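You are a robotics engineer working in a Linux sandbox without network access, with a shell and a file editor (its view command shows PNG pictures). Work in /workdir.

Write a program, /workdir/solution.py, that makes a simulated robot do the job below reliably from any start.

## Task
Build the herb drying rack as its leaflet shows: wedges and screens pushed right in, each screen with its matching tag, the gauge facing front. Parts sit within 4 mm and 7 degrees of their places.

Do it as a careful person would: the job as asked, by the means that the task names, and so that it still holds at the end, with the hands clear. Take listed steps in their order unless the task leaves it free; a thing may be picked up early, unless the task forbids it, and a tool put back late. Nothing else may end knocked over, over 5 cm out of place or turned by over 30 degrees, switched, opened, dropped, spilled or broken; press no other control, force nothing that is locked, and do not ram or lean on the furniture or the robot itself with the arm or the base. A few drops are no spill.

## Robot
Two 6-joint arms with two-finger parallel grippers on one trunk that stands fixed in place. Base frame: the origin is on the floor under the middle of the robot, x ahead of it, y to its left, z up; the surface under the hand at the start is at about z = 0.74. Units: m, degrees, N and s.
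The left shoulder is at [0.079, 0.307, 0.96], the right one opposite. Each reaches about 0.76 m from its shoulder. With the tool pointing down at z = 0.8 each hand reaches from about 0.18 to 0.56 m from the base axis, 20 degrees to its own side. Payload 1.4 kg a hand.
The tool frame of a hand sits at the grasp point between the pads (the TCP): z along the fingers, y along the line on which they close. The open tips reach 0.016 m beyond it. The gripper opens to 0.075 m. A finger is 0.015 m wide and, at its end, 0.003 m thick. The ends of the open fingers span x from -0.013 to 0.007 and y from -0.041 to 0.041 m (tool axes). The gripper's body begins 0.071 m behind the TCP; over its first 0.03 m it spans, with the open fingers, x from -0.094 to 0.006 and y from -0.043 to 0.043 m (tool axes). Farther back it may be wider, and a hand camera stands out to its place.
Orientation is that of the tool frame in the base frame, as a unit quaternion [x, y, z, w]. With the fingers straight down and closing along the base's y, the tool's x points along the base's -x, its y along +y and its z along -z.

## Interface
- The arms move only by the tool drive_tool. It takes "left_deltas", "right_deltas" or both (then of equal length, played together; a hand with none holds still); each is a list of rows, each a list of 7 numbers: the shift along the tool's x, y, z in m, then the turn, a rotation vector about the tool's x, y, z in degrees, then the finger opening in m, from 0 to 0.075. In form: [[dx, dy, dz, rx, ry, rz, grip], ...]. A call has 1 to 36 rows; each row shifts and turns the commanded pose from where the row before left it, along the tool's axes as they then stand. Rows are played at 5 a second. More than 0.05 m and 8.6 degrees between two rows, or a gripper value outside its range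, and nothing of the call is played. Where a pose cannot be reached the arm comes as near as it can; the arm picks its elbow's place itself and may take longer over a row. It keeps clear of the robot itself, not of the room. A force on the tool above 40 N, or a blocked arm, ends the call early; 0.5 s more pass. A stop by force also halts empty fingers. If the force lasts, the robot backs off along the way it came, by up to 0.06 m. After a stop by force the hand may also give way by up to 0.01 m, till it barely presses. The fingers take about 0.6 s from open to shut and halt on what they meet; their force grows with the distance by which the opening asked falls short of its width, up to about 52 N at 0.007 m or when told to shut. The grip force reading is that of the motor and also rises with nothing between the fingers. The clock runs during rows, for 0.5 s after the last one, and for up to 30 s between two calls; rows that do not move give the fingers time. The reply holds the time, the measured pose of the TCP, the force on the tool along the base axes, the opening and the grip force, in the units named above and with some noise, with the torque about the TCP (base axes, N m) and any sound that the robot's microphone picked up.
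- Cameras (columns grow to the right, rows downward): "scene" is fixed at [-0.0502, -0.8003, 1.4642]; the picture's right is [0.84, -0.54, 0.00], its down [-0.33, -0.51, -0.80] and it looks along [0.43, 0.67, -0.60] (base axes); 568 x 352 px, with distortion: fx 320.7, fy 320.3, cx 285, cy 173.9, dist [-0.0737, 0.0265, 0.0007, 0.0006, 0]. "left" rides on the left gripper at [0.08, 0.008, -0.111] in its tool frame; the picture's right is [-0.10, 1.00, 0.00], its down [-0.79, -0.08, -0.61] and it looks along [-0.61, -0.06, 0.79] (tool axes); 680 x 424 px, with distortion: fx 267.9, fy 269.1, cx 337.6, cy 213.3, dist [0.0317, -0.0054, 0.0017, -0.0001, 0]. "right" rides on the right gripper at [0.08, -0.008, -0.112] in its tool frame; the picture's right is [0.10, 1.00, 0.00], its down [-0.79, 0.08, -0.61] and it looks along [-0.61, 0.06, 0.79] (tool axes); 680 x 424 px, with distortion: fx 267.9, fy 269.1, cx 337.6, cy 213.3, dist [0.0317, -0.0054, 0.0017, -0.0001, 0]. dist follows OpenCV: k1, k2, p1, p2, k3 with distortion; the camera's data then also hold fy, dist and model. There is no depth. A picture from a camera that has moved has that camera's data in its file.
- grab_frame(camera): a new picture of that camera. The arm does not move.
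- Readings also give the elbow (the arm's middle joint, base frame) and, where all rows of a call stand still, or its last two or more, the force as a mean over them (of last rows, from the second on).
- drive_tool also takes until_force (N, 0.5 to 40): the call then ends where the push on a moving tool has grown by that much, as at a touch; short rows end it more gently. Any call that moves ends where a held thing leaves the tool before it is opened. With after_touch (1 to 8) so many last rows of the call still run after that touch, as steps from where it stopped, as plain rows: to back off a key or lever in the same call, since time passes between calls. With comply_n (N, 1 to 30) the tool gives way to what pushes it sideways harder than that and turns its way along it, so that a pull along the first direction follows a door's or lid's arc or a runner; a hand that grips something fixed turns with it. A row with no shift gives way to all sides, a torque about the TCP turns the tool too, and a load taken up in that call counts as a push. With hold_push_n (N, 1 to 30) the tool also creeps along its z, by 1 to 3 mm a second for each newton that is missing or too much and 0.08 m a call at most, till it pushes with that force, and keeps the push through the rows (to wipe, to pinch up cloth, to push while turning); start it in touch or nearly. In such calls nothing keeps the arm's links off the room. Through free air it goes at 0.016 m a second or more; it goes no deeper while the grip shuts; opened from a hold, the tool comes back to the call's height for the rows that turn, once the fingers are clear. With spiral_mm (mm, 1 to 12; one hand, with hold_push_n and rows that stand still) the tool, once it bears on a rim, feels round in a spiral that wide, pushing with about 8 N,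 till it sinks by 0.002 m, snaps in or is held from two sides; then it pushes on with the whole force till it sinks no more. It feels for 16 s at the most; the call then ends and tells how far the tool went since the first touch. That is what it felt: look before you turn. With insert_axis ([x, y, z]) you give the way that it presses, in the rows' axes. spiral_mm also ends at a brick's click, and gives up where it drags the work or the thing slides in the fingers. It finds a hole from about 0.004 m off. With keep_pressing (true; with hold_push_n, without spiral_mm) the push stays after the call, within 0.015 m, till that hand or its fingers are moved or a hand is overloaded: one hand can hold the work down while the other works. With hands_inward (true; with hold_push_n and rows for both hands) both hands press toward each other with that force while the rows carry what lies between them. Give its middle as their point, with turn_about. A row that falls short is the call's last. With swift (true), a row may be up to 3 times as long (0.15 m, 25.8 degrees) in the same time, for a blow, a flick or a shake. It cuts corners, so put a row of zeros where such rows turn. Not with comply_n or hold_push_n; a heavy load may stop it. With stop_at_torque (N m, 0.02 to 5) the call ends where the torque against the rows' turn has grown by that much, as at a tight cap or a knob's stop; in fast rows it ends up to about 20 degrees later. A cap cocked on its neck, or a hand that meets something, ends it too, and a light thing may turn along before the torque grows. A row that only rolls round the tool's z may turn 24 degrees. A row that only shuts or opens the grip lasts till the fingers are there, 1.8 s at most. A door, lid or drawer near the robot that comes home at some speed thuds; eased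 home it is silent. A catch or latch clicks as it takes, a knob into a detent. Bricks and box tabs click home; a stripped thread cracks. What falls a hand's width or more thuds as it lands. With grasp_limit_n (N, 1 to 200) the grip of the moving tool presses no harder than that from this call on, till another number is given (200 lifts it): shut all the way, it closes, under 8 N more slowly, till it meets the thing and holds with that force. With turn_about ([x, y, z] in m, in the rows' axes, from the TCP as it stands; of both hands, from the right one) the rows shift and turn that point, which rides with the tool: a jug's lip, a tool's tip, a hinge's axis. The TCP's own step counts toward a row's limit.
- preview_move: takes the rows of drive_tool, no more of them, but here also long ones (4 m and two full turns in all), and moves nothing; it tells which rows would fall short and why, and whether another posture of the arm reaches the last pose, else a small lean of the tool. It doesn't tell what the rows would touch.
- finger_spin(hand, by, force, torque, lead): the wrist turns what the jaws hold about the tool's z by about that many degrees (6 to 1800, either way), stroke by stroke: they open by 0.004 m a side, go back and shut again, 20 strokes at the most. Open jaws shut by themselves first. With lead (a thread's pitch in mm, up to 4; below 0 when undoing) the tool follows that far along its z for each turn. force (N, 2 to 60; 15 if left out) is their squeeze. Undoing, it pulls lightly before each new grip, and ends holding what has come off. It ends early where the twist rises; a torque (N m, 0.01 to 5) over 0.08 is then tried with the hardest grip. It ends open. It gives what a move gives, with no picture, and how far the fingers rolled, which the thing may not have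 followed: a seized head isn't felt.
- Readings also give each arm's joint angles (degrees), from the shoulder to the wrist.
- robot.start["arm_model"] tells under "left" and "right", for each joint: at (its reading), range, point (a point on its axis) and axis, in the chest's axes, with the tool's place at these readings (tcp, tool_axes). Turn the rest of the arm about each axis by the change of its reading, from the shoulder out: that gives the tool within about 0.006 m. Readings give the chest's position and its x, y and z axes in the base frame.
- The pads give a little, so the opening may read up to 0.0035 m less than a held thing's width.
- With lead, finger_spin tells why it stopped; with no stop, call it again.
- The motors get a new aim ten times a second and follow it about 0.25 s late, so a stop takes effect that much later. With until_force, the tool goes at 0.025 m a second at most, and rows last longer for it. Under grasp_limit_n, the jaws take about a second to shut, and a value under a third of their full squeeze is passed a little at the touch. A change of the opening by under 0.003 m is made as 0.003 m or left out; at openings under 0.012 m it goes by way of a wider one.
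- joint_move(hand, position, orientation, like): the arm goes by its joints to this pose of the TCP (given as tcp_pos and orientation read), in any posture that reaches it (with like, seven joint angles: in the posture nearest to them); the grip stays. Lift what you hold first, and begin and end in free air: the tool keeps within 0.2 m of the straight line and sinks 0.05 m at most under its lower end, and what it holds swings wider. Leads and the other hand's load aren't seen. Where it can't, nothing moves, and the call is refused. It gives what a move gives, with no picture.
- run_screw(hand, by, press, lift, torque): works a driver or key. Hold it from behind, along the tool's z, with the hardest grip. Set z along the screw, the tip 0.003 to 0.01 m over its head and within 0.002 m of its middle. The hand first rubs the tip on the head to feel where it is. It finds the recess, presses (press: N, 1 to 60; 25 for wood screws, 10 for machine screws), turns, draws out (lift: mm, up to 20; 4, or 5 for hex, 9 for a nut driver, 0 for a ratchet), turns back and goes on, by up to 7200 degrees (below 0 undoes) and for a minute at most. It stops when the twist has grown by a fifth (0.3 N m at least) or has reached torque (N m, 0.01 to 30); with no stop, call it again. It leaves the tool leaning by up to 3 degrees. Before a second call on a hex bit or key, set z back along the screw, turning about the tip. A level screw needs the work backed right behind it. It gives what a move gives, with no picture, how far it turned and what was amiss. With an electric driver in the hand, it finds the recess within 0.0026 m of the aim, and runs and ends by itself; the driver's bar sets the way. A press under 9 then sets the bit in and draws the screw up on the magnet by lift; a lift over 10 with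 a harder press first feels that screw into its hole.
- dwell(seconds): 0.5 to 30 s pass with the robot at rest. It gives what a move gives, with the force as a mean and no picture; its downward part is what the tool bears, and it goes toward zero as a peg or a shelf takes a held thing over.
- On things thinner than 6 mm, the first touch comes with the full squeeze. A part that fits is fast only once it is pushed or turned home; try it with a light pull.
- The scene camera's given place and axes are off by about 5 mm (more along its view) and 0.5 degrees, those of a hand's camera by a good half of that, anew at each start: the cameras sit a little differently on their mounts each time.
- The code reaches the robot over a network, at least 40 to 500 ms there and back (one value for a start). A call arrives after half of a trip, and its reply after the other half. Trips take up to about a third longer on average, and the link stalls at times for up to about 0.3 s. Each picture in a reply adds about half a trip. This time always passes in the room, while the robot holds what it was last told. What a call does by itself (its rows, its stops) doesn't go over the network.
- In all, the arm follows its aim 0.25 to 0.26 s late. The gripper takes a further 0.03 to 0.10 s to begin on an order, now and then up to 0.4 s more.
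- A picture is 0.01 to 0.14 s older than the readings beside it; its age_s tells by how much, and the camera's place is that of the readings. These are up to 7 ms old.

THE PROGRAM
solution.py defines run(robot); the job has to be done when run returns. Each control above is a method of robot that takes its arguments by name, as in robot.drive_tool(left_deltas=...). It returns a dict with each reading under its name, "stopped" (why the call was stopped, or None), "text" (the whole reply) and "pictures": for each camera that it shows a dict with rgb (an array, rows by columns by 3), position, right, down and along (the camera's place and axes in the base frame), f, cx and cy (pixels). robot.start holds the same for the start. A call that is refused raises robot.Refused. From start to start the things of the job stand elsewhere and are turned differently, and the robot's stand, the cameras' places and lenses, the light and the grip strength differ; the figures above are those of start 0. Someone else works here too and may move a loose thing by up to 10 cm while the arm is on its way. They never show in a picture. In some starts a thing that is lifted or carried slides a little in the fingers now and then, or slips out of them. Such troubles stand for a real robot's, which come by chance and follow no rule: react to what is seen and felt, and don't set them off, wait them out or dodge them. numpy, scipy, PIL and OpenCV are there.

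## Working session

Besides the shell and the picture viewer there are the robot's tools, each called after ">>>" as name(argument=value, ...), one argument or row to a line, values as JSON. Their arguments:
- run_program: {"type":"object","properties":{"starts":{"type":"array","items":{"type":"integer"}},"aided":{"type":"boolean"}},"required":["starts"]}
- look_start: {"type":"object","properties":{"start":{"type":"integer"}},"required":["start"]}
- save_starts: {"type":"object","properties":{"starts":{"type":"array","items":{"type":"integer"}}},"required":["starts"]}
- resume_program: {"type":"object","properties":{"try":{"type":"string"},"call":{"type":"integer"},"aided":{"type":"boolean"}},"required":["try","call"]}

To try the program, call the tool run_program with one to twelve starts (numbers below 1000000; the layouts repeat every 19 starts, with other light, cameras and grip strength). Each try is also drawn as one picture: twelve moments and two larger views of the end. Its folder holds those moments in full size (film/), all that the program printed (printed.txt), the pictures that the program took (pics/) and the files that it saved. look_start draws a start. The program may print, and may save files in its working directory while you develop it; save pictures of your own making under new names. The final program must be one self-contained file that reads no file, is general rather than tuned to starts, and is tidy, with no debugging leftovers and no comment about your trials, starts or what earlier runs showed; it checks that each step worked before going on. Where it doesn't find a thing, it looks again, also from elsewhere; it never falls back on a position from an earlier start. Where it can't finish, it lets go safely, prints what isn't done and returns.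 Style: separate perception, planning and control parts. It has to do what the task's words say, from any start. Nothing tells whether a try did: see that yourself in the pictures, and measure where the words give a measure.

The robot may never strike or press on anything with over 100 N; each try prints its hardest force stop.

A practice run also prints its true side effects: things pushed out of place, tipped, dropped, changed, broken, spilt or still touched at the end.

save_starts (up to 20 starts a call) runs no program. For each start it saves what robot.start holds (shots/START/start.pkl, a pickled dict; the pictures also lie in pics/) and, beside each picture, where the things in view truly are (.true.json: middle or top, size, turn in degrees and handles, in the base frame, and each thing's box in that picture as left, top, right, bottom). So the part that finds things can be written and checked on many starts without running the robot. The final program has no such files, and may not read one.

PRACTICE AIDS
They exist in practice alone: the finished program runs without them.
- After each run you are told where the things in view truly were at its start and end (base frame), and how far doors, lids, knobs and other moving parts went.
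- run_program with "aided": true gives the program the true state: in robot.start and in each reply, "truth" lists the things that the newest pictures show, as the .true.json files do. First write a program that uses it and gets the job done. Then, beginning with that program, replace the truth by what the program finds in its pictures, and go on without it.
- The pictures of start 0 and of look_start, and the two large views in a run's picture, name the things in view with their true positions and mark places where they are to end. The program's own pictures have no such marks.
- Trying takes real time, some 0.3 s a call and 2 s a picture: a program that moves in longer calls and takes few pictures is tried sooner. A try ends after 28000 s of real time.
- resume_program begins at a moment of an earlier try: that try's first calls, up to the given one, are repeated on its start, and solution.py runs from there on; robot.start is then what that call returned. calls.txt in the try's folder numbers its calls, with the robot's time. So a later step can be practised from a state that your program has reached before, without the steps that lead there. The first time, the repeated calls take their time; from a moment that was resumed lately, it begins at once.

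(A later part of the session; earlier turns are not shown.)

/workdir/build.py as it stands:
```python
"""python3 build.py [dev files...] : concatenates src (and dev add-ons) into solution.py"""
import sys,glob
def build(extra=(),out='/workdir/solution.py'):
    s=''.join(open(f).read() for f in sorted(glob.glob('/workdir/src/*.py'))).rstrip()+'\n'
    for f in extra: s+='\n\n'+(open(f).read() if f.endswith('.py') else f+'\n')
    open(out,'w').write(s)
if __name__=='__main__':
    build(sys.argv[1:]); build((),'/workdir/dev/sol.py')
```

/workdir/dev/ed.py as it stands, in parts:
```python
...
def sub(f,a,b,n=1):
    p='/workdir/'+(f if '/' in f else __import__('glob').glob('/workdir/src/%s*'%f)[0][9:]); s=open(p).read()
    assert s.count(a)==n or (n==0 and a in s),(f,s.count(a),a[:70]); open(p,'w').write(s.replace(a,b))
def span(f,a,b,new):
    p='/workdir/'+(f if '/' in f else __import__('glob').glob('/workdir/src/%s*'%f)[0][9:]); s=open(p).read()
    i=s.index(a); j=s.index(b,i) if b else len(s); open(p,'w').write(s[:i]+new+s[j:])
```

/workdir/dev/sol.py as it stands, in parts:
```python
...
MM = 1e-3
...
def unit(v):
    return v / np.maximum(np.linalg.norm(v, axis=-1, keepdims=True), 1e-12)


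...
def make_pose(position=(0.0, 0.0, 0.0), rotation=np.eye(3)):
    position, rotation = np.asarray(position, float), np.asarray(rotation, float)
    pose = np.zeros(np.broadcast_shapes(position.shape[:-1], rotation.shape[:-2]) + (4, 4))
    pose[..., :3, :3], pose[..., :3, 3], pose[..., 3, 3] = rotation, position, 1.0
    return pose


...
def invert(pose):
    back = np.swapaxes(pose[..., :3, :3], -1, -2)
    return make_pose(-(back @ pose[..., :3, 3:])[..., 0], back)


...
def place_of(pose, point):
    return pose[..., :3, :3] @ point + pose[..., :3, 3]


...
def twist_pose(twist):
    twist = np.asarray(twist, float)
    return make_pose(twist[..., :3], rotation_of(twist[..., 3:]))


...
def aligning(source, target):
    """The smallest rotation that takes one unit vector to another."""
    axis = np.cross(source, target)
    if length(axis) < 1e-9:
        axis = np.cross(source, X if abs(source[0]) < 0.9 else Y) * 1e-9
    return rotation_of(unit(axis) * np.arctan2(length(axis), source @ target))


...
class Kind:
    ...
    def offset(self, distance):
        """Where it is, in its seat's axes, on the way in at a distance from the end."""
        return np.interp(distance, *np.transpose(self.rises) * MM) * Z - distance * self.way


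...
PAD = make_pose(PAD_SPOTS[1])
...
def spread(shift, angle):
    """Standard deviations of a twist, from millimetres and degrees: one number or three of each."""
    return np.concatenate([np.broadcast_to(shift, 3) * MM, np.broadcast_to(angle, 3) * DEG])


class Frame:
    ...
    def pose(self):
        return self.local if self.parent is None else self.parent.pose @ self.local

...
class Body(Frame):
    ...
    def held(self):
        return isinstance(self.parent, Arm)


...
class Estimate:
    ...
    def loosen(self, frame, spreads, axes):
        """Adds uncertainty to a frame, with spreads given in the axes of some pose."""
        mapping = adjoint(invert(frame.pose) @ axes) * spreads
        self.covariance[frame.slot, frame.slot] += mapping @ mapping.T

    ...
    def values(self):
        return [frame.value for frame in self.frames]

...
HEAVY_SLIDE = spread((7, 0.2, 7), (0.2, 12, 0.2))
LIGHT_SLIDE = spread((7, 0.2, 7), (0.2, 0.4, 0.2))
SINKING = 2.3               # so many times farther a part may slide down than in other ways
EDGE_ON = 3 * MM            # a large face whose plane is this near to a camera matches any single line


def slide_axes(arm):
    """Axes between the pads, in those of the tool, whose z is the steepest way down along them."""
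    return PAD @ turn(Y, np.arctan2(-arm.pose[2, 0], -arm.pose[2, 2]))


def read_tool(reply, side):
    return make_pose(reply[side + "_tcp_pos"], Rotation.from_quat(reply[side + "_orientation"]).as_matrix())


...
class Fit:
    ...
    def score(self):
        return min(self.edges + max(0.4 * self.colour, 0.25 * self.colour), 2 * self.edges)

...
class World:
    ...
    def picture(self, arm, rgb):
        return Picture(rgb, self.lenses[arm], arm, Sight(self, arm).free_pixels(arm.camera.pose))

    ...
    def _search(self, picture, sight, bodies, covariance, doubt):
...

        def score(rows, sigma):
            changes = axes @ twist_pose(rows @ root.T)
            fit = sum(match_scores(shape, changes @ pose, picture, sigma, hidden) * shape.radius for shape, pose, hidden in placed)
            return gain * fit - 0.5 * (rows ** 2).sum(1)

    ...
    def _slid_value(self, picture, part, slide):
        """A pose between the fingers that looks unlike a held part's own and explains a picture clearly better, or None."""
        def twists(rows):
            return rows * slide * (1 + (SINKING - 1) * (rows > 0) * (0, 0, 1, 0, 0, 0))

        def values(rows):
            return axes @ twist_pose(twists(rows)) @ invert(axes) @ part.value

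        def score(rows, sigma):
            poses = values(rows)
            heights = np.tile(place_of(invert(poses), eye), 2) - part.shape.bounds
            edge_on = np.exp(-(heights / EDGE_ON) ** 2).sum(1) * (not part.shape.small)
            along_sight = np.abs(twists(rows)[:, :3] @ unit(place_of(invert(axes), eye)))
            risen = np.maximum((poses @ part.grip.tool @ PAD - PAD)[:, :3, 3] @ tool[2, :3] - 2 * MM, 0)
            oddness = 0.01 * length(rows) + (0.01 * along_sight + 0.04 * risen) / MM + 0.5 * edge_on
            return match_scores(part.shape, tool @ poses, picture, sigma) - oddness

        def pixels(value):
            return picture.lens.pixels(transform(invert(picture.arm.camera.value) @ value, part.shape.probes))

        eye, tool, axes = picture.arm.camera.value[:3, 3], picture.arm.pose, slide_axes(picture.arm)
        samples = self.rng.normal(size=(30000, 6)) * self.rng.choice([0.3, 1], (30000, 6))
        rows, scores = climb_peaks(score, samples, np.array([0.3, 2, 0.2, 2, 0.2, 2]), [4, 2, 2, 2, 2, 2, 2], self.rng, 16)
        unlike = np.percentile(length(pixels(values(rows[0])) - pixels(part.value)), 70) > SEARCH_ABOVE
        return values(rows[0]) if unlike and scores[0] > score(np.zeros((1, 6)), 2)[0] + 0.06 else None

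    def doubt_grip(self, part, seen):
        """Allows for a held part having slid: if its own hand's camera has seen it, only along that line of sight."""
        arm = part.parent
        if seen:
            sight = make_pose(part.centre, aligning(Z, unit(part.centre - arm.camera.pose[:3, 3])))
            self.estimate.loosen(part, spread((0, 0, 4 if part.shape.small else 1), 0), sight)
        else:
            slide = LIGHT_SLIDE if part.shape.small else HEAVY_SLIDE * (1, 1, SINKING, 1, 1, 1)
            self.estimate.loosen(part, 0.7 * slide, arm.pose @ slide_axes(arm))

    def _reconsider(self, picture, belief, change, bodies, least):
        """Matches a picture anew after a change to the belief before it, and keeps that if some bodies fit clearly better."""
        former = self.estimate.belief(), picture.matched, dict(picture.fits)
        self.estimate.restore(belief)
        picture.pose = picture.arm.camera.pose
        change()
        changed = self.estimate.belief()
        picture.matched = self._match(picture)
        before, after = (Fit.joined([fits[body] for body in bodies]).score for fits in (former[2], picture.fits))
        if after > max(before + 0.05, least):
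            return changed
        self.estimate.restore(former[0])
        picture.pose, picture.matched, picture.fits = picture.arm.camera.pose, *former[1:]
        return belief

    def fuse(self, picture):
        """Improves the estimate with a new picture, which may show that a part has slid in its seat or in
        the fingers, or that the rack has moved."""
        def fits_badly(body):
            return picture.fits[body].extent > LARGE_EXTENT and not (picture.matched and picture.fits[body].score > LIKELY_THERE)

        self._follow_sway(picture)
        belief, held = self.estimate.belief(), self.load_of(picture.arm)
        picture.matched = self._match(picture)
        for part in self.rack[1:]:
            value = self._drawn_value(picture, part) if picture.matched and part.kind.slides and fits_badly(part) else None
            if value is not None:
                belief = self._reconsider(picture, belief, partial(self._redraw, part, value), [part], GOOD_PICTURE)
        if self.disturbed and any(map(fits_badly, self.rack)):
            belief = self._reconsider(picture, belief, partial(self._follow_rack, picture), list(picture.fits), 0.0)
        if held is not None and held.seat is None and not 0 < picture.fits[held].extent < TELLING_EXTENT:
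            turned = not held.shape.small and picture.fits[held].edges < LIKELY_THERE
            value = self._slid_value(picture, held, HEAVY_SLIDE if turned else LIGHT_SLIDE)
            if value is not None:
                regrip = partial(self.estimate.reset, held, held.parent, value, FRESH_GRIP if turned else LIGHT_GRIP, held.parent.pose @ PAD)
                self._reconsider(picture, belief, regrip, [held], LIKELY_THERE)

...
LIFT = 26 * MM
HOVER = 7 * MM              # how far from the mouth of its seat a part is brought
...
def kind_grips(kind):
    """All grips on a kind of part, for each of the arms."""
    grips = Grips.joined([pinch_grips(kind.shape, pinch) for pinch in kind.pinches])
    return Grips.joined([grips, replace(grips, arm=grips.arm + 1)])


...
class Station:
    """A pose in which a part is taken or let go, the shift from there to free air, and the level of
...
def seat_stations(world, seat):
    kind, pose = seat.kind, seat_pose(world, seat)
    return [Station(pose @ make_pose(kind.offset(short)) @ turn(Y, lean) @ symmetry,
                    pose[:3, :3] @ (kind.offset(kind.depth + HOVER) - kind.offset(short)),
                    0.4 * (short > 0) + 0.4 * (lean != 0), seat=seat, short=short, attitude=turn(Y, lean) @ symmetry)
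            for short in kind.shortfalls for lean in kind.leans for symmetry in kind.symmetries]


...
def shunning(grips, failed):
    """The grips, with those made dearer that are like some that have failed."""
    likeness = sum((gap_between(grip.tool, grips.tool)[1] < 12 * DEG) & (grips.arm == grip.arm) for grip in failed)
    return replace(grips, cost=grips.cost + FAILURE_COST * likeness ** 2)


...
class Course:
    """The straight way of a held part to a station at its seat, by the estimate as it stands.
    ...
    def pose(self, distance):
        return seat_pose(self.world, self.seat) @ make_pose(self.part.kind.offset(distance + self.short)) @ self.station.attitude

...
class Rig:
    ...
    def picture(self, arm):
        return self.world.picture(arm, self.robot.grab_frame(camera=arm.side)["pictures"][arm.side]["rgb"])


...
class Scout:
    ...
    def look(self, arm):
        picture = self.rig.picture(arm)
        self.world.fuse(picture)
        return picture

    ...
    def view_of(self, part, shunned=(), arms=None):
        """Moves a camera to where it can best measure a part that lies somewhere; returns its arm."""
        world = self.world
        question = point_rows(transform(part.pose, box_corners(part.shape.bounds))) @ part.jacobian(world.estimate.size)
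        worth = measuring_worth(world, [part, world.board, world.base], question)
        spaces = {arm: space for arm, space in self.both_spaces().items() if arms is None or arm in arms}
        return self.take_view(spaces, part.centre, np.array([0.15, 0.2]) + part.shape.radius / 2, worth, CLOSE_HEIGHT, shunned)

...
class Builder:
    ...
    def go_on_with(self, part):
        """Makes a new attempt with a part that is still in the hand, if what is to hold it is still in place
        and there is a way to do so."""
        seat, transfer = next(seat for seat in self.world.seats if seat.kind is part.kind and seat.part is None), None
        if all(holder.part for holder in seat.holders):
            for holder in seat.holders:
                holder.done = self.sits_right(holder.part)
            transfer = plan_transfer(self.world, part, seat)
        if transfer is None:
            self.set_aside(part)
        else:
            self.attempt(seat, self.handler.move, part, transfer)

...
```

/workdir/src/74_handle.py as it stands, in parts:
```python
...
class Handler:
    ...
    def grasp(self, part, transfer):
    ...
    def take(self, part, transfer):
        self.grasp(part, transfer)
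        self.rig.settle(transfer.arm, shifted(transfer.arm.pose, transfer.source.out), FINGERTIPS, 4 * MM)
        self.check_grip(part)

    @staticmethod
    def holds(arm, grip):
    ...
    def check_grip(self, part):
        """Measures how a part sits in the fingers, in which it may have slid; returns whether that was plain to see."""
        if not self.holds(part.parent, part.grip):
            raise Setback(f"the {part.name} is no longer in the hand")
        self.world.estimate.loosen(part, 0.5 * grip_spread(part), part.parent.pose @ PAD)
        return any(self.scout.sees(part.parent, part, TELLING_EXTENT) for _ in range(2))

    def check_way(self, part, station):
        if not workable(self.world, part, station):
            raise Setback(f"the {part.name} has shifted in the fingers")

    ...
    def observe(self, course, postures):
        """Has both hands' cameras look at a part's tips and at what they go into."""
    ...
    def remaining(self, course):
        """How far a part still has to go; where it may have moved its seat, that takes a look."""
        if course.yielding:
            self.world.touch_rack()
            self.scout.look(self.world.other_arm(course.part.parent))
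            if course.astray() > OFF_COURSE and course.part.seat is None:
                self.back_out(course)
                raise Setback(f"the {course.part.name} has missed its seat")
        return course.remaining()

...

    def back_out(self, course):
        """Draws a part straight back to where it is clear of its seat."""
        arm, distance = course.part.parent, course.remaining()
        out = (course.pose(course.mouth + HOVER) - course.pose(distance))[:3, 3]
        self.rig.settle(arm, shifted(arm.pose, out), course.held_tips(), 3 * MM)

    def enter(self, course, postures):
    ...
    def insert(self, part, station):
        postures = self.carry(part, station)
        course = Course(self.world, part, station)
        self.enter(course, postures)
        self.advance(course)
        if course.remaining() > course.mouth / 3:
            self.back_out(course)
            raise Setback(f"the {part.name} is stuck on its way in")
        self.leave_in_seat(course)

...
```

```bash
cd /workdir; cat src/52_grips.py
```

```text
# ==================================================================================================
# Planning: grips, and the way of a part to its seat
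# ==================================================================================================

SPARE_OPENING = 10 * MM     # by how much the fingers are wider than a part when they pass it
APPROACH = 24 * MM          # the straight last stretch of a hand's way to a grip
LIFT = 26 * MM
HOVER = 7 * MM              # how far from the mouth of its seat a part is brought
PAD_POINTS = np.array([(x, 0, z) for z in range(-8, 16, 2) for x in range(6, min(z, 15) - 19, -2)]) * MM
LEAST_ROOM, GOOD_ROOM = 2.5 * DEG, 12 * DEG
LEAST_GAP, GOOD_GAP = 0.7 * MM, 6 * MM
FAILURE_COST, REGRIP_COST, HANDOVER_COST, CLASH_COST = 0.5, 1.0, 1.6, 100.0
MISTRUST = 0.04
HANDS_APART = 20 * MM
LETTING_GO_HEIGHTS = np.array([0, 3, 7, 12, 20, 30, 45]) * MM
FIRM_HOLD, WEAK_HOLD = 12, 2        # pad points on a part
NO_POSTURES = np.zeros((0, 6))


@dataclass
class Grips:
    """One grip or many: the tool's pose in the part's axes, the width held, the length of the straight
    approach, a cost, and the index of the arm."""
    tool: np.ndarray
    width: np.ndarray
    approach: np.ndarray
    cost: np.ndarray
    arm: np.ndarray

    def __len__(self):
        return len(self.cost)

    def __getitem__(self, chosen):
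        return Grips(*(values[chosen] for values in vars(self).values()))

    @staticmethod
    def joined(groups):
        return Grips(*map(np.concatenate, zip(*(vars(group).values() for group in groups))))


def pad_cover(shape, tool, width):
    """How many pad points of the finger with fewer lie on a shape."""
    return min((box_distance(transform(tool, PAD_POINTS + side * (width / 2 - 1.5 * MM) * Y), shape.boxes).min(1) < 0).sum()
               for side in (1, -1))


def pinch_grips(shape, pinch):
    """The grips on a pair of faces in which the hand is clear of the rest of the shape."""
    width, spots, solids = pinch.width * MM, np.array(pinch.spots, float), Solids([(np.eye(4), shape.boxes)])
    facing = np.array([make_pose(rotation=aligning(Y, side * pinch.normal)) for side in (1, -1)])
    turned = facing[:, None] @ turn(Y, np.arange(0, 360, 5) * DEG)
    tools = (make_pose(spots[:, :3] * MM)[:, None, None, None] @ turned[:, :, None] @ make_pose(-PAD_SPOTS)).reshape(-1, 4, 4)
    count = len(tools)
    grips = Grips(tools, np.full(count, width), np.full(count, APPROACH), np.repeat(spots[:, 3], count // len(spots)), np.zeros(count, int))

    def clear(opening, back, gap):
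        points, radii = hand_spheres(opening)
        tools = grips.tool @ make_pose(np.multiply.outer(back, -Z))
        return np.concatenate([solids.clearance(transform(batch, points), radii, 2 * gap) > gap for batch in batches(tools)])

    for spare, back in ((4 * MM, 0), (SPARE_OPENING, 0), (SPARE_OPENING, APPROACH)):
        grips = grips[clear(width + spare, back, 1 * MM)]
    for _ in range(5):
        grips.approach += 15 * MM * ~clear(0.0, grips.approach, 7 * MM)
    covers = np.array([pad_cover(shape, tool, width) for tool in grips.tool])
    grips.cost += FIRM_HOLD / np.maximum(covers, 1) + grips.approach
    return grips[covers >= (WEAK_HOLD + 2 if pinch.by_tips else FIRM_HOLD)]


def present_grip(part):
    """A held part's grip as it has turned out, and how many pad points it has on the part."""
    grip = part.grip
    in_plane = pose_twist(invert(grip.tool @ PAD) @ invert(part.value) @ PAD) * (1, 0, 1, 0, 1, 0)
    cover = pad_cover(part.shape, grip.tool @ PAD @ twist_pose(in_plane) @ invert(PAD), grip.width)
    return replace(grip, tool=invert(part.value), cost=FIRM_HOLD / max(cover, 1)), cover


@cache
def kind_grips(kind):
    """All grips on a kind of part, for each of the arms."""
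    grips = Grips.joined([pinch_grips(kind.shape, pinch) for pinch in kind.pinches])
    return Grips.joined([grips, replace(grips, arm=grips.arm + 1)])


@dataclass(eq=False)
class Station:
    """A pose in which a part is taken or let go, the shift from there to free air, and the level of
    the ground.  At a seat, `short` is how far the part then still has to be pushed, and `attitude` how
    it is turned from the seat's axes; in the air, it goes from hand to hand."""
    pose: np.ndarray
    out: np.ndarray
    cost: float = 0.0
    floor: float = TABLE_LEVEL
    seat: Seat = None
    short: float = 0.0
    attitude: np.ndarray = None
    in_air: bool = False

    def tool_poses(self, grips):
        """For each grip, the tool's poses from the approach with open fingers to free air with the part."""
        there, back = self.pose @ grips.tool, np.multiply.outer(grips.approach, -Z)
        return np.stack([there @ make_pose(back), there @ make_pose(back / 2), there,
                         shifted(there, self.out / 3), shifted(there, self.out)], -3)


@dataclass
class Transfer:
    """One move of a part in one grip; `cost` counts the onward moves to its seat as well."""
    arm: Arm
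    grip: Grips
    source: Station
    target: Station
    cost: float
    onward: object = None


def seat_pose(world, seat):
    """Where a seat is, going by the parts that hold it."""
    if not seat.holders:
        return world.base.pose @ seat.nominal
    poses = [holder.part.pose @ invert(holder.nominal) @ seat.nominal for holder in seat.holders]
    if len(poses) == 1:
        return poses[0]
    right, left = (place_of(pose, side * FRAME_OFFSET * MM * Y) for pose, side in zip(poses, (-1, 1)))
    rotation = blend(*poses, [0.5])[0, :3, :3]
    return make_pose((left + right) / 2, aligning(rotation[:, 1], unit(left - right)) @ rotation)


def sway_at(world, seat):
    """How far the leaning of the rack has shifted a seat."""
    return (seat_pose(world, seat) - world.base.pose @ seat.nominal)[:3, 3]


def misfit(world, part):
    """How far a part sticks out of its seat, and by what distance and angle it is off in all."""
    home, centre = seat_pose(world, part.seat), make_pose(part.shape.centre)
    return (place_of(home, part.shape.centre) - part.centre) @ home[:3, :3] @ part.kind.way, *gap_between(home @ centre, part.pose @ centre)


def assume_seated(world, part, seat, short, doubt):
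    """Takes a part to be in a seat, and to stick out of it by about some distance."""
    part.seat, seat.part, holder, way = seat, part, world.holders_of(seat)[0], part.kind.way
    play = spread(0.6 + np.abs(way) * doubt / MM, 1 + doubt / MM if part.shape.small else 0.35)
    world.estimate.reset(part, holder, invert(holder.pose) @ seat_pose(world, seat) @ make_pose(-short * way), play)


def seat_stations(world, seat):
    kind, pose = seat.kind, seat_pose(world, seat)
    return [Station(pose @ make_pose(kind.offset(short)) @ turn(Y, lean) @ symmetry,
                    pose[:3, :3] @ (kind.offset(kind.depth + HOVER) - kind.offset(short)),
                    0.4 * (short > 0) + 0.4 * (lean != 0), seat=seat, short=short, attitude=turn(Y, lean) @ symmetry)
            for short in kind.shortfalls for lean in kind.leans for symmetry in kind.symmetries]


def resting_stations(world, part, count=260):
    """Free places on the board, and ways to lie there, for a part that has to be gripped anew."""
    shape, rng, tries = part.shape, world.rng, 20 * count
    ways = [(pose, steady) for pose, steady in shape.rests if pose[2, 2] > 0.99 or not part.kind.level]
    picks = rng.integers(len(ways), size=tries)
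    rests, steadiness = (np.array(column)[picks] for column in zip(*ways))
    places = rng.uniform(-1, 1, (tries, 3)) * (world.board.shape.bounds[0, 3:] - 20 * MM) * (1, 1, 0)
    poses = make_pose(places) @ turn(Z, rng.uniform(-np.pi, np.pi, tries)) @ rests
    outline = np.vstack([shape.faces.thinned(150).points, shape.probes + (19 if shape.small else 2) * MM * unit(shape.probes - shape.centre)])
    footing = shape.mass_centre + 0.6 * (shape.corners - shape.mass_centre) + 10 * MM * unit(shape.corners - shape.mass_centre)
    free = Ground(world, part, generous=True).under(transform(poses, outline)).max(1) < 1 * MM
    free &= Ground(world, part).under(transform(poses, footing)).min(1) > -1 * MM
    return [Station(pose, LIFT * Z, REGRIP_COST + (8 * DEG / steady) ** 2, 0.0)
            for pose, steady in zip(poses[free][:count], steadiness[free])]


def handover_stations(world, part, solids, count=200):
    """Poses in free air, between the arms, for a part to change hands in."""
    rng, shape = world.rng, part.shape
    turns = turn(Z, rng.uniform(-np.pi, np.pi, 3 * count))
    if not (part.kind.level and part.pose[2, 2] > 0.7):
        turns = turns @ turn(X, np.arccos(rng.uniform(-1, 1, 3 * count))) @ turns[::-1]
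    places = rng.uniform((0.3, -0.12, 0.88), (0.5, 0.12, 1.1), (3 * count, 3))
    poses = world.robot.pose @ make_pose(places) @ turns @ make_pose(-shape.centre)
    free = solids.clearance(transform(poses, shape.probes), np.zeros(len(shape.probes))) > 0.9 * AMPLE
    return [Station(pose, 0 * Z, HANDOVER_COST, in_air=True) for pose in poses[free][:count]]


def shortfall_cost(value, least, good):
    return np.where(value > least, 0.6 * np.clip((good - value) / (good - least), 0, 1) ** 2, np.inf)


def reach_costs(world, station, grips):
    """How awkward each grip is at a station, going by the joints, the ground and the robot's stand alone."""
    costs = np.full(len(grips), np.inf)
    heights = station.pose[2] @ grips.tool
    lowest = (heights[:, :3] @ HAND_OUTLINE.T).min(1) + heights[:, 3] - np.abs(heights[:, 1]) * grips.width / 2
    cameras = transform(invert(world.robot.pose) @ station.pose, place_of(grips.tool, CAMERA_SPHERE[:3]))
    free = (lowest > station.floor + LEAST_GAP) & (box_distance(cameras, STAND).min(1) > CAMERA_SPHERE[3])
    for index, arm in enumerate(world.arms):
        chosen = (grips.arm == index) & free
        joints, _ = arm.rough_joints_for(station.tool_poses(grips[chosen])[:, ::2])
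        costs[chosen] = shortfall_cost(joint_room(joints).min(1), LEAST_ROOM, GOOD_ROOM)
    return costs


def gap_costs(spaces, station, grips):
    """How tight each grip is at a station; `spaces` has each arm's room without the part."""
    costs = np.zeros(len(grips))
    for index, width in set(zip(grips.arm, grips.width)):
        chosen, space = (grips.arm == index) & (grips.width == width), spaces[index]
        joints = space.arm.joints_for(station.tool_poses(grips[chosen]))
        gaps = np.hstack([space.clearance(rows.reshape(-1, 6), opening, limit=GOOD_GAP).reshape(len(rows), -1)
                          for rows, opening in ((joints[:, :3], width + SPARE_OPENING), (joints[:, 3:], width))])
        costs[chosen] = shortfall_cost(gaps.min(1), LEAST_GAP, GOOD_GAP)
    return costs


def workable(world, part, station):
    """Whether a held part can be brought to a station as it sits in the fingers."""
    arm, (grip, cover) = part.parent, present_grip(part)
    joints, space = arm.joints_for(station.tool_poses(grip)), Space(world, arm, {part: None}, NO_POSTURES)
    gap = min(space.clearance(joints[:3], grip.width + SPARE_OPENING / 2).min(), space.clearance(joints[3:], grip.width).min())
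    return gap > -1 * MM and joint_room(joints).min() > 0 and (cover >= WEAK_HOLD or station.seat is None)


def hand_clashes(grips):
    """For each pair of grips, a prohibitive cost unless two hands can have them at once."""
    centres, radii = transform(grips.tool, HAND_LUMPS[:, :3]), HAND_LUMPS[:, 3]
    gaps = np.array([sphere_gaps(centres, radii, own, radii) for own in centres])
    return CLASH_COST * ((gaps < HANDS_APART) | (grips.arm[:, None] == grips.arm))


class Chains:
    """The ways of moving a part from the first of some stations to one at a seat, with changes of grip
    at the others.  costs has a row for each station and a column for each grip; clearances are added to
    it only as far as they come to matter, and each check at a station makes its unchecked grips seem dearer."""

    def __init__(self, world, part, stations, grips):
        self.world, self.stations, self.grips = world, stations, grips
        self.spaces = [Space(world, arm, {part: None}, NO_POSTURES) for arm in world.arms]
        self.costs = np.array([reach_costs(world, station, grips) for station in stations])
        self.checked, self.mistrust, self.clashes = np.zeros(self.costs.shape, bool), defaultdict(float), None

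    def check(self, station, columns):
        fresh = columns[np.isfinite(self.costs[station, columns]) & ~self.checked[station, columns]]
        self.costs[station, fresh] += gap_costs(self.spaces, self.stations[station], self.grips[fresh]) - self.mistrust[station]
        self.checked[station, fresh] = True
        self.costs[station, ~self.checked[station]] += MISTRUST
        self.mistrust[station] += MISTRUST

    def widen(self, stations):
        """Adds stations for changing grip, and keeps only a varied choice of the grips."""
        rng = self.world.rng
        chosen = set(rng.choice(len(self.grips), 250))
        for station, costs in enumerate(self.costs):
            some = np.argsort(costs + self.grips.cost + rng.exponential(2, len(costs)))[:400 // len(self.costs) + 250]
            self.check(station, some)
            chosen.update(some[np.isfinite(costs[some])][:120])
        chosen = sorted(chosen)
        self.grips, self.stations = self.grips[chosen], self.stations + stations
        self.costs = np.vstack([self.costs[:, chosen], *(reach_costs(self.world, station, self.grips) for station in stations)])
        self.checked, self.clashes = np.pad(self.checked[:, chosen], ((0, len(stations)), (0, 0))), hand_clashes(self.grips)

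    def _changes(self, arrived):
        """From the costs of arriving at each station with each grip: for each grip, the least cost of
        going on with it, and the station and the former grip for that."""
        columns = np.arange(len(self.grips))
        former, totals = np.zeros(arrived.shape, int), np.full(arrived.shape, np.inf)
        for row, station in enumerate(self.stations):
            givers = np.flatnonzero(arrived[row] < CLASH_COST)
            if row and station.seat is None and len(givers):
                options = arrived[row, givers, None] + (self.clashes[givers] if station.in_air else 0)
                former[row], totals[row] = givers[options.argmin(0)], options.min(0) + self.costs[row]
        rows = totals.argmin(0)
        return totals[rows, columns] + self.grips.cost, (rows, former[rows, columns])

    def _cheapest(self, most_moves):
        """The cheapest moves, each as the indices of its two stations and its grip, and their cost."""
        extra, ends = np.array([[s.cost] for s in self.stations]), np.array([[s.seat is not None] for s in self.stations])
        holding, layers, chain, cost = self.costs[0] + self.grips.cost, [], [], CLASH_COST
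        while True:
            arrived = holding + self.costs + extra
            target, grip = np.unravel_index(np.where(ends, arrived, np.inf).argmin(), arrived.shape)
            if ends[target] and arrived[target, grip] < cost:
                chain, cost = [], arrived[target, grip]
                for sources, former in reversed(layers):
                    chain.insert(0, (sources[grip], target, grip))
                    target, grip = sources[grip], former[grip]
                chain.insert(0, (0, target, grip))
            if len(layers) + 1 == most_moves:
                return chain, cost
            holding, layer = self._changes(arrived)
            layers.append(layer)

    def _arms_clash(self, station, pair):
        spheres = []
        for grip in (self.grips[column] for column in pair):
            arm = self.world.arms[grip.arm]
            centres, radii = coarse_spheres(arm, arm.joints_for(station.tool_poses(grip)[:3]), grip.width + SPARE_OPENING)
            spheres += [centres.reshape(-1, 3), radii.ravel()]
        return sphere_gaps(*spheres) < HANDS_APART

    def _confirm(self, chain):
        """Checks what is still unchecked of a chain and of some like it; returns whether nothing was."""
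        confirmed = True
        for source, target, grip in chain:
            pair = [source, target]
            for station in pair if not self.checked[pair, grip].all() else ():
                totals = np.where(self.checked[pair].all(0), np.inf, self.costs[pair].sum(0) + self.grips.cost)
                self.check(station, np.union1d(np.argsort(totals)[:24], grip))
                confirmed = False
        for (_, station, giver), (_, _, taker) in zip(chain, chain[1:]):
            if self.stations[station].in_air and self._arms_clash(self.stations[station], (giver, taker)):
                self.clashes[giver, taker], confirmed = CLASH_COST, False
                self.costs[station] += 0.02
        return confirmed

    def best(self, most_moves, worst=CLASH_COST):
        """The first transfer of the best chain, or None if there is none below some cost."""
        for _ in range(150):
            chain, cost = self._cheapest(most_moves)
            if cost >= worst:
                break
            if self._confirm(chain):
                transfer = None
                for source, target, column in reversed(chain):
                    grip = self.grips[column]
                    transfer = Transfer(self.world.arms[grip.arm], grip, self.stations[source], self.stations[target], cost, transfer)
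                return transfer
        return None


def shunning(grips, failed):
    """The grips, with those made dearer that are like some that have failed."""
    likeness = sum((gap_between(grip.tool, grips.tool)[1] < 12 * DEG) & (grips.arm == grip.arm) for grip in failed)
    return replace(grips, cost=grips.cost + FAILURE_COST * likeness ** 2)


def plan_transfer(world, part, seat):
    """The next move of a part, held or not, on its best way to a seat, or None."""
    grips = kind_grips(part.kind)
    if part.held:
        grips = Grips.joined([replace(present_grip(part)[0], cost=np.float64(0))[None], grips])
    chains = Chains(world, part, [Station(part.pose, LIFT * Z), *seat_stations(world, seat)], shunning(grips, seat.failed_grips))
    if part.held:
        shunned, chains.grips.cost[0] = chains.grips.cost[0], 0.0
        chains.costs[0], chains.checked[:, 0] = np.inf, True
        chains.costs[:, 0] = [0.0] + [shunned if workable(world, part, station) else np.inf for station in chains.stations[1:]]
    direct = chains.best(1)
    if direct is not None and direct.cost < REGRIP_COST + 0.7:
        return direct
    chains.widen(resting_stations(world, part) + handover_stations(world, part, chains.spaces[0].solids))
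    return chains.best(3, direct.cost if direct else CLASH_COST) or direct


def plan_in_seat(world, part, kind, start, end, short=0.0):
    stations = [Station(start, 0 * Z), Station(end, (start - end)[:3, 3], seat=part.seat, short=short, attitude=np.eye(4))]
    return Chains(world, part, stations, shunning(kind_grips(kind), part.seat.failed_grips)).best(1)


def plan_push(world, part):
    """How a part that sits badly is set straight and, unless that takes a squeeze, pushed home; or None."""
    short = max(misfit(world, part)[0], 0.0) if part.kind.clamp else 0.0
    return plan_in_seat(world, part, part.kind, part.pose, seat_pose(world, part.seat) @ make_pose(-short * part.kind.way), short)


def plan_squeeze(world, part):
    """How a part is squeezed home, so that the rack ends upright; or None."""
    start = seat_pose(world, part.seat) @ make_pose(-misfit(world, part)[0] / 2 * part.kind.way)
    return plan_in_seat(world, part, part.kind.clamp, start, world.base.pose @ part.seat.nominal)


def plan_setting_aside(world, part):
    """A station at which a held part can be let go: a resting place, or else one as low as may be."""
    resting = sorted(resting_stations(world, part), key=lambda station: station.cost)
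    raised = (replace(station, pose=shifted(station.pose, height * Z)) for height in LETTING_GO_HEIGHTS for station in resting)
    return next((station for station in raised if workable(world, part, station)), None)


class Course:
    """The straight way of a held part to a station at its seat, by the estimate as it stands.
    Distances are counted back from the station."""

    def __init__(self, world, part, station):
        self.world, self.part, self.station, self.seat, kind = world, part, station, station.seat, part.kind
        self.holders = world.holders_of(self.seat)
        self.short, self.mouth = station.short, kind.depth - station.short
        self.tips = np.array(kind.tips) * MM

    @property
    def way(self):
        return seat_pose(self.world, self.seat)[:3, :3] @ self.part.kind.way

    def pose(self, distance):
        return seat_pose(self.world, self.seat) @ make_pose(self.part.kind.offset(distance + self.short)) @ self.station.attitude

    def tool(self, distance):
        return self.pose(distance) @ invert(self.part.value)

    @property
    def sideways(self):
        return abs(self.way[1]) > 0.7

    @property
    def yielding(self):
        """Whether the seat is easily moved by what goes into it."""
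        return self.sideways or any(holder.kind.slides for holder in self.seat.holders)

    def give(self):
        """How far the seat may still sway away from a push."""
        return max(LARGEST_SWAY - sway_at(self.world, self.seat) @ self.way, 0.0) * self.sideways

    def held_tips(self):
        return transform(self.part.value, self.tips)

    def push(self, force):
        return self.held_tips().mean(0), force * self.way

    def remaining(self):
        """How far the hindmost tip still has to go."""
        return ((transform(self.pose(0), self.tips) - transform(self.part.pose, self.tips)) @ self.way).max()

    def astray(self):
        """How far the tips are beside their way."""
        return length((transform(self.pose(self.remaining()), self.tips) - transform(self.part.pose, self.tips)).mean(0))
```

```bash
cd /workdir; cat src/25_parts.py; cat dev/ed.py; grep -n "def loosen" -A12 src/40_estimate.py; grep -n "def spread" -A6 src/*.py; grep -n "^[A-Z_, ]* = " src/50_space.py | cut -c1-170
```

```text
@dataclass
class Pinch:
    """A pair of faces to hold: their normal and distance, spots between them, as x, y, z and cost,
    and whether the very tips of the fingers will do."""
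    normal: np.ndarray
    width: float
    spots: list
    by_tips: bool = False


@dataclass(eq=False)
class Kind:
    """What is common to parts of one sort."""
    name: str
    shape: Shape
    pinches: list
    weight: float = 0.0                 # newtons
    way: np.ndarray = None              # in which it goes in, in its own axes
    depth: float = 0.0                  # from the mouth of its seat to the end
    tips: list = None                   # its points that have to find the way in
    rises: tuple = ((0, 0),)            # millimetres from the end, and by how many it is carried above its way there
    shortfalls: tuple = (0.0,)          # how far from the end it may be let go, to be pushed home later
    leans: tuple = (0.0,)               # angles about y at which it may be put in, to right itself
    symmetries: tuple = (np.eye(4),)
    level: bool = False                 # whether it has to stay the right way up
    clamp: object = None                # what the fingers close on to squeeze it home

    @property
    def slides(self):
        """Whether it goes in level, so that its weight doesn't keep it home."""
        return self.way[2] == 0

    def offset(self, distance):
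        """Where it is, in its seat's axes, on the way in at a distance from the end."""
        return np.interp(distance, *np.transpose(self.rises) * MM) * Z - distance * self.way


def frame_kind():
    spots = [(side * x, 0, z, cost) for side in (1, -1)
             for x, z, cost in ((42, 168, 0.1), (25, 171, 0.05), (42, 152, 0.1), (42, 114, 0.1))]
    pinches = [Pinch(Y, 8, spots + [(0, 0, 171, 0), (0, 0, 186, 0.1)]), Pinch(X, 30, [(0, 0, 196, 0.5)])]
    pinches += [Pinch(X, 16, [(side * 42, 0, z, 0.4) for side in (1, -1) for z in (80, 118)])]
    return Kind("side frame", frame_shape(), pinches, 0.8, -Z, 18 * MM, [(-35, 0, -18), (35, 0, -18)])


def bar_kind():
    pinches = [Pinch(X, 48, [(0, y, z, abs(y) / 300) for y in range(-84, 85, 28) for z in (4, 8, 12)]),
               Pinch(Z, 16, [(x, y, 8, 0.2 + abs(y) / 300) for x in (-15, 15) for y in (-40, 0, 40)])]
    return Kind("top bar", bar_shape(), pinches, 0.8, -Z, 35 * MM, [(0, -FRAME_OFFSET, 0), (0, FRAME_OFFSET, 0)],
                symmetries=(np.eye(4), turn(Z, np.pi)), level=True)


def wedge_kind():
    pinches = [Pinch(X, 13, [(-12, y, z, 0) for y in (-4, 0, 4) for z in (15, 18, 20)]),
               Pinch(Y, 14, [(x, 0, z, 0) for x in (-12, -15) for z in (6, 12, 18)]),
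               Pinch(Z, 24, [(-12, y, 12, 0.1) for y in (-4, 0, 4)]),
               Pinch(X, 13, [(-12, 0, z, 0) for z in (23, 25.5, 28)], True),
               Pinch(Y, 14, [(-12, 0, z, 0) for z in (20.5, 23, 25.5, 28)], True)]
    head_and_tenon = Shape([block((-32, 16), 14, (9, 19)), block((-32, 32), 8, (0, 8.5))])
    clamp = Kind("wedge and tenon", head_and_tenon, [Pinch(X, 48, [(-8, y, z, 0) for y in (-3, 0, 3) for z in (12, 14, 16)])])
    return Kind("wedge", wedge_shape(), pinches, 0.05, X, 24 * MM, [(17, 0, 4), (-5, 0, 4)],
                ((19, 0), (26, 0.8), (31, 5)), (19 * MM,), clamp=clamp)


def screen_kind(herb):
    pinches = [Pinch(Y, 14.6, [(x, 0, z, cost) for x, cost in ((-51, 0), (-56, 0.03), (-61, 0.12)) for z in (8, 10, 12)]),
               Pinch(Y, 26, [(-50, 44, 10, 0.5)]), Pinch(X, 6, [(-37, side * 73, 10, 1.5) for side in (1, -1)])]
    return Kind(herb + " screen", screen_shape(herb), pinches, 0.6, X, 101 * MM, [(67, -66, 0), (67, 66, 0)],
                ((25, 0), (60, 4)), (0.0, 25 * MM), level=True)


def tag_kind(herb):
    pinches = [Pinch(Y, 36, [(0, 0, 20, 0), (0, 0, 23, 0.05)]),
               Pinch(X, 4, [(0, y, 21, abs(y) / 200) for y in (-11, 0, 11)]),
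               Pinch(Y, 36, [(side * x, 0, z, 0) for side in (1, -1) for x in (4.5, 5.5, 6.5, 7.5) for z in (19, 23)], True)]
    return Kind(herb + " tag", tag_shape(herb), pinches, 0.03, -Z, 12 * MM, [(0, -6, 0), (0, 6, 0)], leans=(0.0, -5 * DEG, 5 * DEG))


def gauge_kind():
    pinches = [Pinch(Y, 44, [(0, 0, 40, 0)]), Pinch(X, 14, [(0, 0, 40, 0), (0, 0, 52, 0.05), (0, 12, 44, 0.1), (0, -12, 44, 0.1)])]
    pinches += [Pinch(turn(X, angle * DEG)[:3, 1], 44, [(0, 0, 40, 0.4)]) for angle in (-45, -30, -15, 15, 30, 45)]
    return Kind("gauge", gauge_shape(), pinches, 0.4, -Z, 13 * MM, [(0, -5, 0), (0, 5, 0)])


@dataclass(eq=False)
class Seat:
    """A part's place in the rack: its pose on the base, the seats of the parts that hold it, the part
    once it is there, whether that was seen to be right, how often it was put right or sought in vain, and
    the grips that came to nothing."""
    name: str
    kind: Kind
    nominal: np.ndarray
    holders: tuple = ()
    part: object = None
    done: bool = False
    corrections: int = 0
    vain_searches: int = 0
    failed_grips: tuple = ()


def leaflet_seats():
    """The seats in the order of the leaflet's steps."""
    frame, wedge = frame_kind(), wedge_kind()
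    frames = (Seat("right frame", frame, shift_mm(0, -FRAME_OFFSET, BASE_TOP)),
              Seat("left frame", frame, shift_mm(0, FRAME_OFFSET, BASE_TOP) @ turn(Z, np.pi)))
    bar = Seat("top bar", bar_kind(), shift_mm(z=BAR_UNDERSIDE), frames)
    seats = [*frames, bar]
    for side, seat in zip(("right", "left"), frames):
        pinned = seat.nominal @ shift_mm(0, -1.5, BAR_TOP - BASE_TOP) @ turn(Z, -np.pi / 2)
        seats.append(Seat(side + " wedge", wedge, pinned, (seat,)))
    for level, herb in enumerate(HERBS):
        screen = Seat(herb + " screen", screen_kind(herb), shift_mm(-16, 0, FIRST_RUNNER + level * RUNNER_PITCH), frames)
        seats += [screen, Seat(herb + " tag", tag_kind(herb), screen.nominal @ shift_mm(-48.7, 44, 4), (screen,))]
    return [*seats, Seat("gauge", gauge_kind(), shift_mm(z=BAR_TOP - 13), (bar,))]


# Where the board's own holders keep parts, as far as they do.
HOLDER_POSES = {
    "side frame": [shift_mm(90, 337, 22), shift_mm(90, 393, 22) @ turn(Z, np.pi)],
    "nettle tag": [shift_mm(-115, 334, 5)], "calendula tag": [shift_mm(-115, 396, 5)],
    "lavender tag": [shift_mm(-45, 334, 5)], "chamomile tag": [shift_mm(-45, 396, 5)],
    "gauge": [shift_mm(80, -395, 5) @ turn(Z, quarter * np.pi / 2) for quarter in range(4)],
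}


"""tiny edit helper: from ed import sub"""
def sub(f,a,b,n=1):
    p='/workdir/'+(f if '/' in f else __import__('glob').glob('/workdir/src/%s*'%f)[0][9:]); s=open(p).read()
    assert s.count(a)==n or (n==0 and a in s),(f,s.count(a),a[:70]); open(p,'w').write(s.replace(a,b))
def span(f,a,b,new):
    p='/workdir/'+(f if '/' in f else __import__('glob').glob('/workdir/src/%s*'%f)[0][9:]); s=open(p).read()
    i=s.index(a); j=s.index(b,i) if b else len(s); open(p,'w').write(s[:i]+new+s[j:])
136:    def loosen(self, frame, spreads, axes):
137-        """Adds uncertainty to a frame, with spreads given in the axes of some pose."""
138-        mapping = adjoint(invert(frame.pose) @ axes) * spreads
139-        self.covariance[frame.slot, frame.slot] += mapping @ mapping.T
140-
141-    def reset(self, frame, parent, value, spreads, axes=None):
142-        """Gives a frame a new parent and pose, unrelated to its old one."""
143-        frame.parent, frame.value = parent, value
144-        self.covariance[frame.slot] = self.covariance[:, frame.slot] = 0
145-        self.loosen(frame, spreads, frame.pose if axes is None else axes)
146-
147-    def arm_moved(self, arm, joints):
148-        """Takes new joint readings; the posture-bound part of the arm's error fades with the move."""
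src/40_estimate.py:5:def spread(shift, angle):
src/40_estimate.py-6-    """Standard deviations of a twist, from millimetres and degrees: one number or three of each."""
src/40_estimate.py-7-    return np.concatenate([np.broadcast_to(shift, 3) * MM, np.broadcast_to(angle, 3) * DEG])
src/40_estimate.py-8-
src/40_estimate.py-9-
src/40_estimate.py-10-class Frame:
src/40_estimate.py-11-    """A pose that is estimated relative to a parent frame, or to the board if it has none."""
5:AMPLE = 40 * MM             # clearances are not told apart beyond this
6:TRAVEL_CLEARANCE = 15 * MM
7:TRAVEL_HEIGHT = 45 * MM
8:TRAVEL_ROOM = 2 * DEG
9:SELF_CLEARANCE = 15 * MM
10:STEEPEST_TRAY = 20 * DEG
11:BATCH = 100                 # postures that are worked on at once
15:TABLE = np.array([block((-260, 900), 3000, (-200, -BOARD_THICKNESS))[0], block(3000, (570, 900), 3000)[0],
17:LEAFLET = shift_mm(200, -45, -BOARD_THICKNESS) @ turn(Y, 33 * DEG), np.array([block((0, 200), (-850, 300), (0, 340))[0]])
18:UNEXPLORED = np.array([block((-230, 260), 1100, (-50, 60))[0]])
19:STAND = np.array([block((-100, 159), 860, (775, 853))[0], block((-200, 40), 140, (0, 2000))[0]])
20:STAND_MARGIN = 20 * MM      # which the robot keeps by itself with all but its cameras
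22:FINGER_SLACK = np.clip(-FINGER_POINTS[:, 2] * 0.03, 0, None)
23:MOVING_SPHERES = SPHERE_LINKS >= 2
24:ROOT_SPHERES = np.flatnonzero(SPHERE_LINKS <= 1)
25:HAND_SPHERES = np.flatnonzero(SPHERE_LINKS == 6)
26:HAND_OUTLINE = np.vstack([box_corners(HAND_BODY), both_fingers(finger_corners(FINGER_SECTIONS), 10 * MM)])
164:JOINT_LEVERS = np.array([0.5, 0.5, 0.45, 0.28, 0.2, 0.12])
```

```bash
cd /workdir/dev; cat > e130.py <<'E'
from ed import *
sub('25','''    level: bool = False ''','''    slack: float = 0.0                  # how far it may slide down in the fingers, unseen by their camera
    level: bool = False ''')
sub('25','[(-35, 0, -18), (35, 0, -18)])','[(-35, 0, -18), (35, 0, -18)], slack=24 * MM)')
sub('44','SINKING = 2.3               # so many times farther a part may slide down than in other ways\n','')
span('44','def slide_axes','def read_tool','')
span('44','        def twists(rows):','        def score(rows, sigma):\n            poses = values','''        def values(rows):
            return PAD @ twist_pose(rows * slide) @ invert(PAD) @ part.value

''')
sub('44','np.abs(twists(rows)[:, :3] @ unit(place_of(invert(axes), eye)))','np.abs((rows * slide)[:, :3] @ unit(place_of(invert(PAD), eye)))')
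sub('44','eye, tool, axes = picture.arm.camera.value[:3, 3], picture.arm.pose, slide_axes(picture.arm)','eye, tool = picture.arm.camera.value[:3, 3], picture.arm.pose')
span('44','    def doubt_grip','    def _reconsider','''    def doubt_height(self, part):
        self.estimate.loosen(part, np.pad(part.kind.slack / 2 * Z, (0, 3)), np.eye(4))

    def doubt_grip(self, part, seen):
        """Allows for a held part having slid: if its own hand's camera has seen it, only in ways that this can't tell."""
        arm = part.parent
        self.doubt_height(part)
        if seen:
            sight = make_pose(part.centre, aligning(Z, unit(part.centre - arm.camera.pose[:3, 3])))
            self.estimate.loosen(part, spread((0, 0, 4 if part.shape.small else 1), 0), sight)
        else:
            self.estimate.loosen(part, 0.7 * (LIGHT_SLIDE if part.shape.small else HEAVY_SLIDE), arm.pose @ PAD)

''')
sub('44','if held is not None and held.seat is None and not 0 <','if held is not None and held.seat is None and not held.kind.slack and not 0 <')
sub('52','(kind.offset(kind.depth + HOVER) - kind.offset(short)),','(kind.offset(kind.depth + HOVER + kind.slack) - kind.offset(short)),')
sub('52','[Station(part.pose, LIFT * Z), *seat_stations(world, seat)], shunning(grips, seat.failed_grips))','[start, *seat_stations(world, seat)], shunning(grips, seat.failed_grips))')
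sub('52','''    grips = kind_grips(part.kind)
    if part.held:''','''    grips, start = kind_grips(part.kind), Station(part.pose, (LIFT + part.kind.slack) * Z)
    if part.held:''')
sub('74','''        course = Course(self.world, part, station)
        self.enter(course, postures)
''','''        course = Course(self.world, part, station)
        if part.kind.slack:
            self.observe(course, postures)
            self.hover(course)
        self.enter(course, postures)
''')
sub('74','self.back_out(course)','self.hover(course)',0)
sub('74','''    def back_out(self, course):
        """Draws a part straight back to where it is clear of its seat."""''','''    def hover(self, course):
        """Takes a part straight along its way to where it is just clear of its seat."""''')
sub('74','''        self.check_grip(part)
        self.grasp(part, replace(''','''        self.check_grip(part)
        self.world.doubt_height(part)
        self.grasp(part, replace(''')
sub('74','''    def check_way(self''','''    def recheck_grip(self, part):
        """The same, with the other hand's camera as well where that is needed."""
        seen = self.check_grip(part)
        if part.kind.slack:
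            self.world.doubt_grip(part, seen)
            self.scout.look(self.scout.view_of(part))

    def check_way(self''')
sub('78','''        if all(holder.part for holder in seat.holders):
            for holder''','''        self.handler.recheck_grip(part)
        if all(holder.part for holder in seat.holders):
            for holder''')
E
PYTHONPATH=. python3 e130.py; cd ..; python3 build.py; python3 dev/lint.py; grep -n "def hand_over" -B1 -A12 src/74_handle.py; cat dev/hooks.py | wc -l; cat db
```

```text
unused ['run']
attrs {'drive_tool', 'stop', 'joint_move', 'equations', 'CELL', 'grab_frame', 'vertices', 'dwell', 'Refused', 'start'}
lines 3291 longest 142
196-
197:    def hand_over(self, part, onward):
198-        giver, approach = part.parent, part.grip.approach
199-        self.carry(part, onward.source)
200-        self.check_grip(part)
201-        self.world.doubt_height(part)
202-        self.grasp(part, replace(onward, source=replace(onward.source, pose=part.pose)))
203-        self.rig.relax(giver)
204-        self.withdraw(giver, giver.opening + SPARE_OPENING, approach)
205-        self.check_grip(part)
206-
207-    def move(self, part, transfer):
208-        """Makes a transfer, and those after it, till the part is let go."""
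209-        if not part.held:
135
#!/bin/bash
# dev build: db [checkpoint] [extra settings]
cd /workdir; ck=None; [ -n "$1" ] && [ "$1" != - ] && ck="'$(ls /workdir/runs/$1)'"
python3 build.py dev/hooks.py dev/traces.py dev/run_steps.py "CK=$ck;STEPS=14;${2:-pass}" && tail -1 solution.py && python3 -c "import ast;ast.parse(open('/workdir/solution.py').read())"
```

```bash
cd /workdir; cat dev/fin.py; export OMP_NUM_THREADS=1; python3 dev/fin.py 042 1.9 | cut -c1-400; python3 dev/fin.py 038 1.9 | cut -c1-400; ls runs/042_start38 | head -50 | tr '\n' ' '
```

```text
import sys,glob,re,numpy as np
for d in sorted(glob.glob('/workdir/runs/%s_start*'%sys.argv[1])):
    last={}
    for l in open(d+'/log.txt'):
        m=re.search(r'SEATED (.*) off \((.*)\|(.*)\) nominal \((.*)\|(.*)\)',l)
        if m: last[m[1]]=[np.array(m[i].split(),float) for i in (2,3,4,5)]
    print(d.split('_')[-1],' '.join('%s:%.1f,%.1f,%.1f/%.0f'%(k[:3]+k.split()[-1][0],*v[2],np.abs(v[3]).max()) for k,v in last.items() if np.linalg.norm(v[2])>float(sys.argv[2]) or np.abs(v[3]).max()>3.5))
start11 rigw:-1.5,1.1,1.1/1 lefw:-2.0,-0.6,1.4/2 cals:-1.6,2.0,0.3/0 calt:-1.7,1.6,1.1/1
start14 lefw:-1.3,-1.5,0.9/2 lavs:-0.0,2.4,0.1/0 lavt:0.1,1.8,1.0/0 chas:-0.2,2.3,0.1/0 chat:0.8,2.9,0.8/2
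start16 topb:0.8,-2.0,-0.5/0 lefw:-1.2,-1.7,-0.1/2 chat:-1.5,-1.3,0.6/1
start18 rigw:-1.1,1.6,-0.1/2 lefw:-1.5,-1.3,0.4/2 nett:0.0,-2.6,0.4/1
start23 lefw:-2.3,-0.5,0.4/2
start27 nets:-1.8,1.4,0.2/0 nett:-1.6,1.6,1.0/1 calt:-0.2,-1.8,0.9/0 chas:-1.2,1.8,0.0/0
start28 rigw:-1.7,0.8,0.7/3 lefw:-3.5,-0.7,1.2/2 lavs:-0.1,1.9,0.2/0 lavt:-0.6,1.7,0.9/2 chat:-0.2,2.1,0.6/0
start34 rigw:-1.7,0.8,0.4/1
start38 rigw:-2.0,1.0,0.5/2 lefw:-2.0,-0.5,0.6/2 nets:-2.3,1.3,0.6/0 nett:-3.3,0.7,1.1/2 chas:-0.5,2.1,0.3/0
start7 rigw:-1.6,0.9,1.5/2 lefw:-1.3,-0.7,1.4/2
start11 
start13 lefw:-1.0,-1.8,0.5/1 lavs:-1.3,1.7,0.2/0 lavt:-0.6,2.8,0.8/0
start3 rigw:-2.0,0.9,0.8/2 nets:-1.5,1.4,0.1/0 nett:-1.5,1.4,0.9/1 chas:-0.2,2.3,0.1/0 chat:0.3,2.5,0.8/0
start4 rigw:-2.0,0.6,0.0/1 lefw:-1.4,-1.3,0.7/2 nets:-0.4,-2.3,0.3/0 nett:-0.1,-2.3,1.0/0 chas:-1.1,1.7,0.1/0 chat:-1.3,1.9,0.9/1
start5 rigw:-1.2,2.3,0.2/1 lefw:-1.3,-1.3,1.2/2 lavt:-0.1,-2.2,0.8/1
start7 lefw:-2.3,-1.4,0.7/2
start8 rigw:-2.1,1.7,0.9/1 lefw:-3.1,-1.8,0.5/2 nets:-1.3,1.7,-0.1/1 nett:-0.2,2.2,0.6/0 cals:-0.3,2.1,0.0/0 calt:-0.1,2.1,1.0/1 chas:-1.1,2.2,-0.0/0 chat:-0.9,1.8,1.0/2 gaug:1.5,-1.4,-0.0/0
start9 rigw:-3.0,-0.3,0.5/2 lefw:-3.5,0.3,0.3/3 cals:-0.1,-2.1,-0.2/0 calt:-0.2,-1.9,0.7/2 lavs:-1.3,1.8,0.0/0 lavt:-1.2,2.4,0.7/2
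bad_002.pkl bad_006.pkl bad_046.pkl calls.txt ck_00_c52.pkl ck_01_c82.pkl ck_02_c118.pkl ck_03_c152.pkl ck_04_c225.pkl ck_05_c289.pkl ck_06_c333.pkl ck_07_c371.pkl ck_08_c412.pkl ck_09_c445.pkl ck_10_c484.pkl ck_11_c513.pkl ck_12_c548.pkl ck_13_c577.pkl ck_path63_c98.pkl ck_round_c604.pkl ck_round_c633.pkl film film.png log.txt o_001.jpg o_002.jpg o_003.jpg o_004.jpg o_005.jpg o_006.jpg o_007.jpg o_008.jpg o_009.jpg o_010.jpg o_011.jpg o_012.jpg o_013.jpg o_014.jpg o_015.jpg o_016.jpg o_017.jpg o_018.jpg o_019.jpg o_020.jpg o_021.jpg o_022.jpg o_023.jpg o_024.jpg o_025.jpg o_026.jpg 
```

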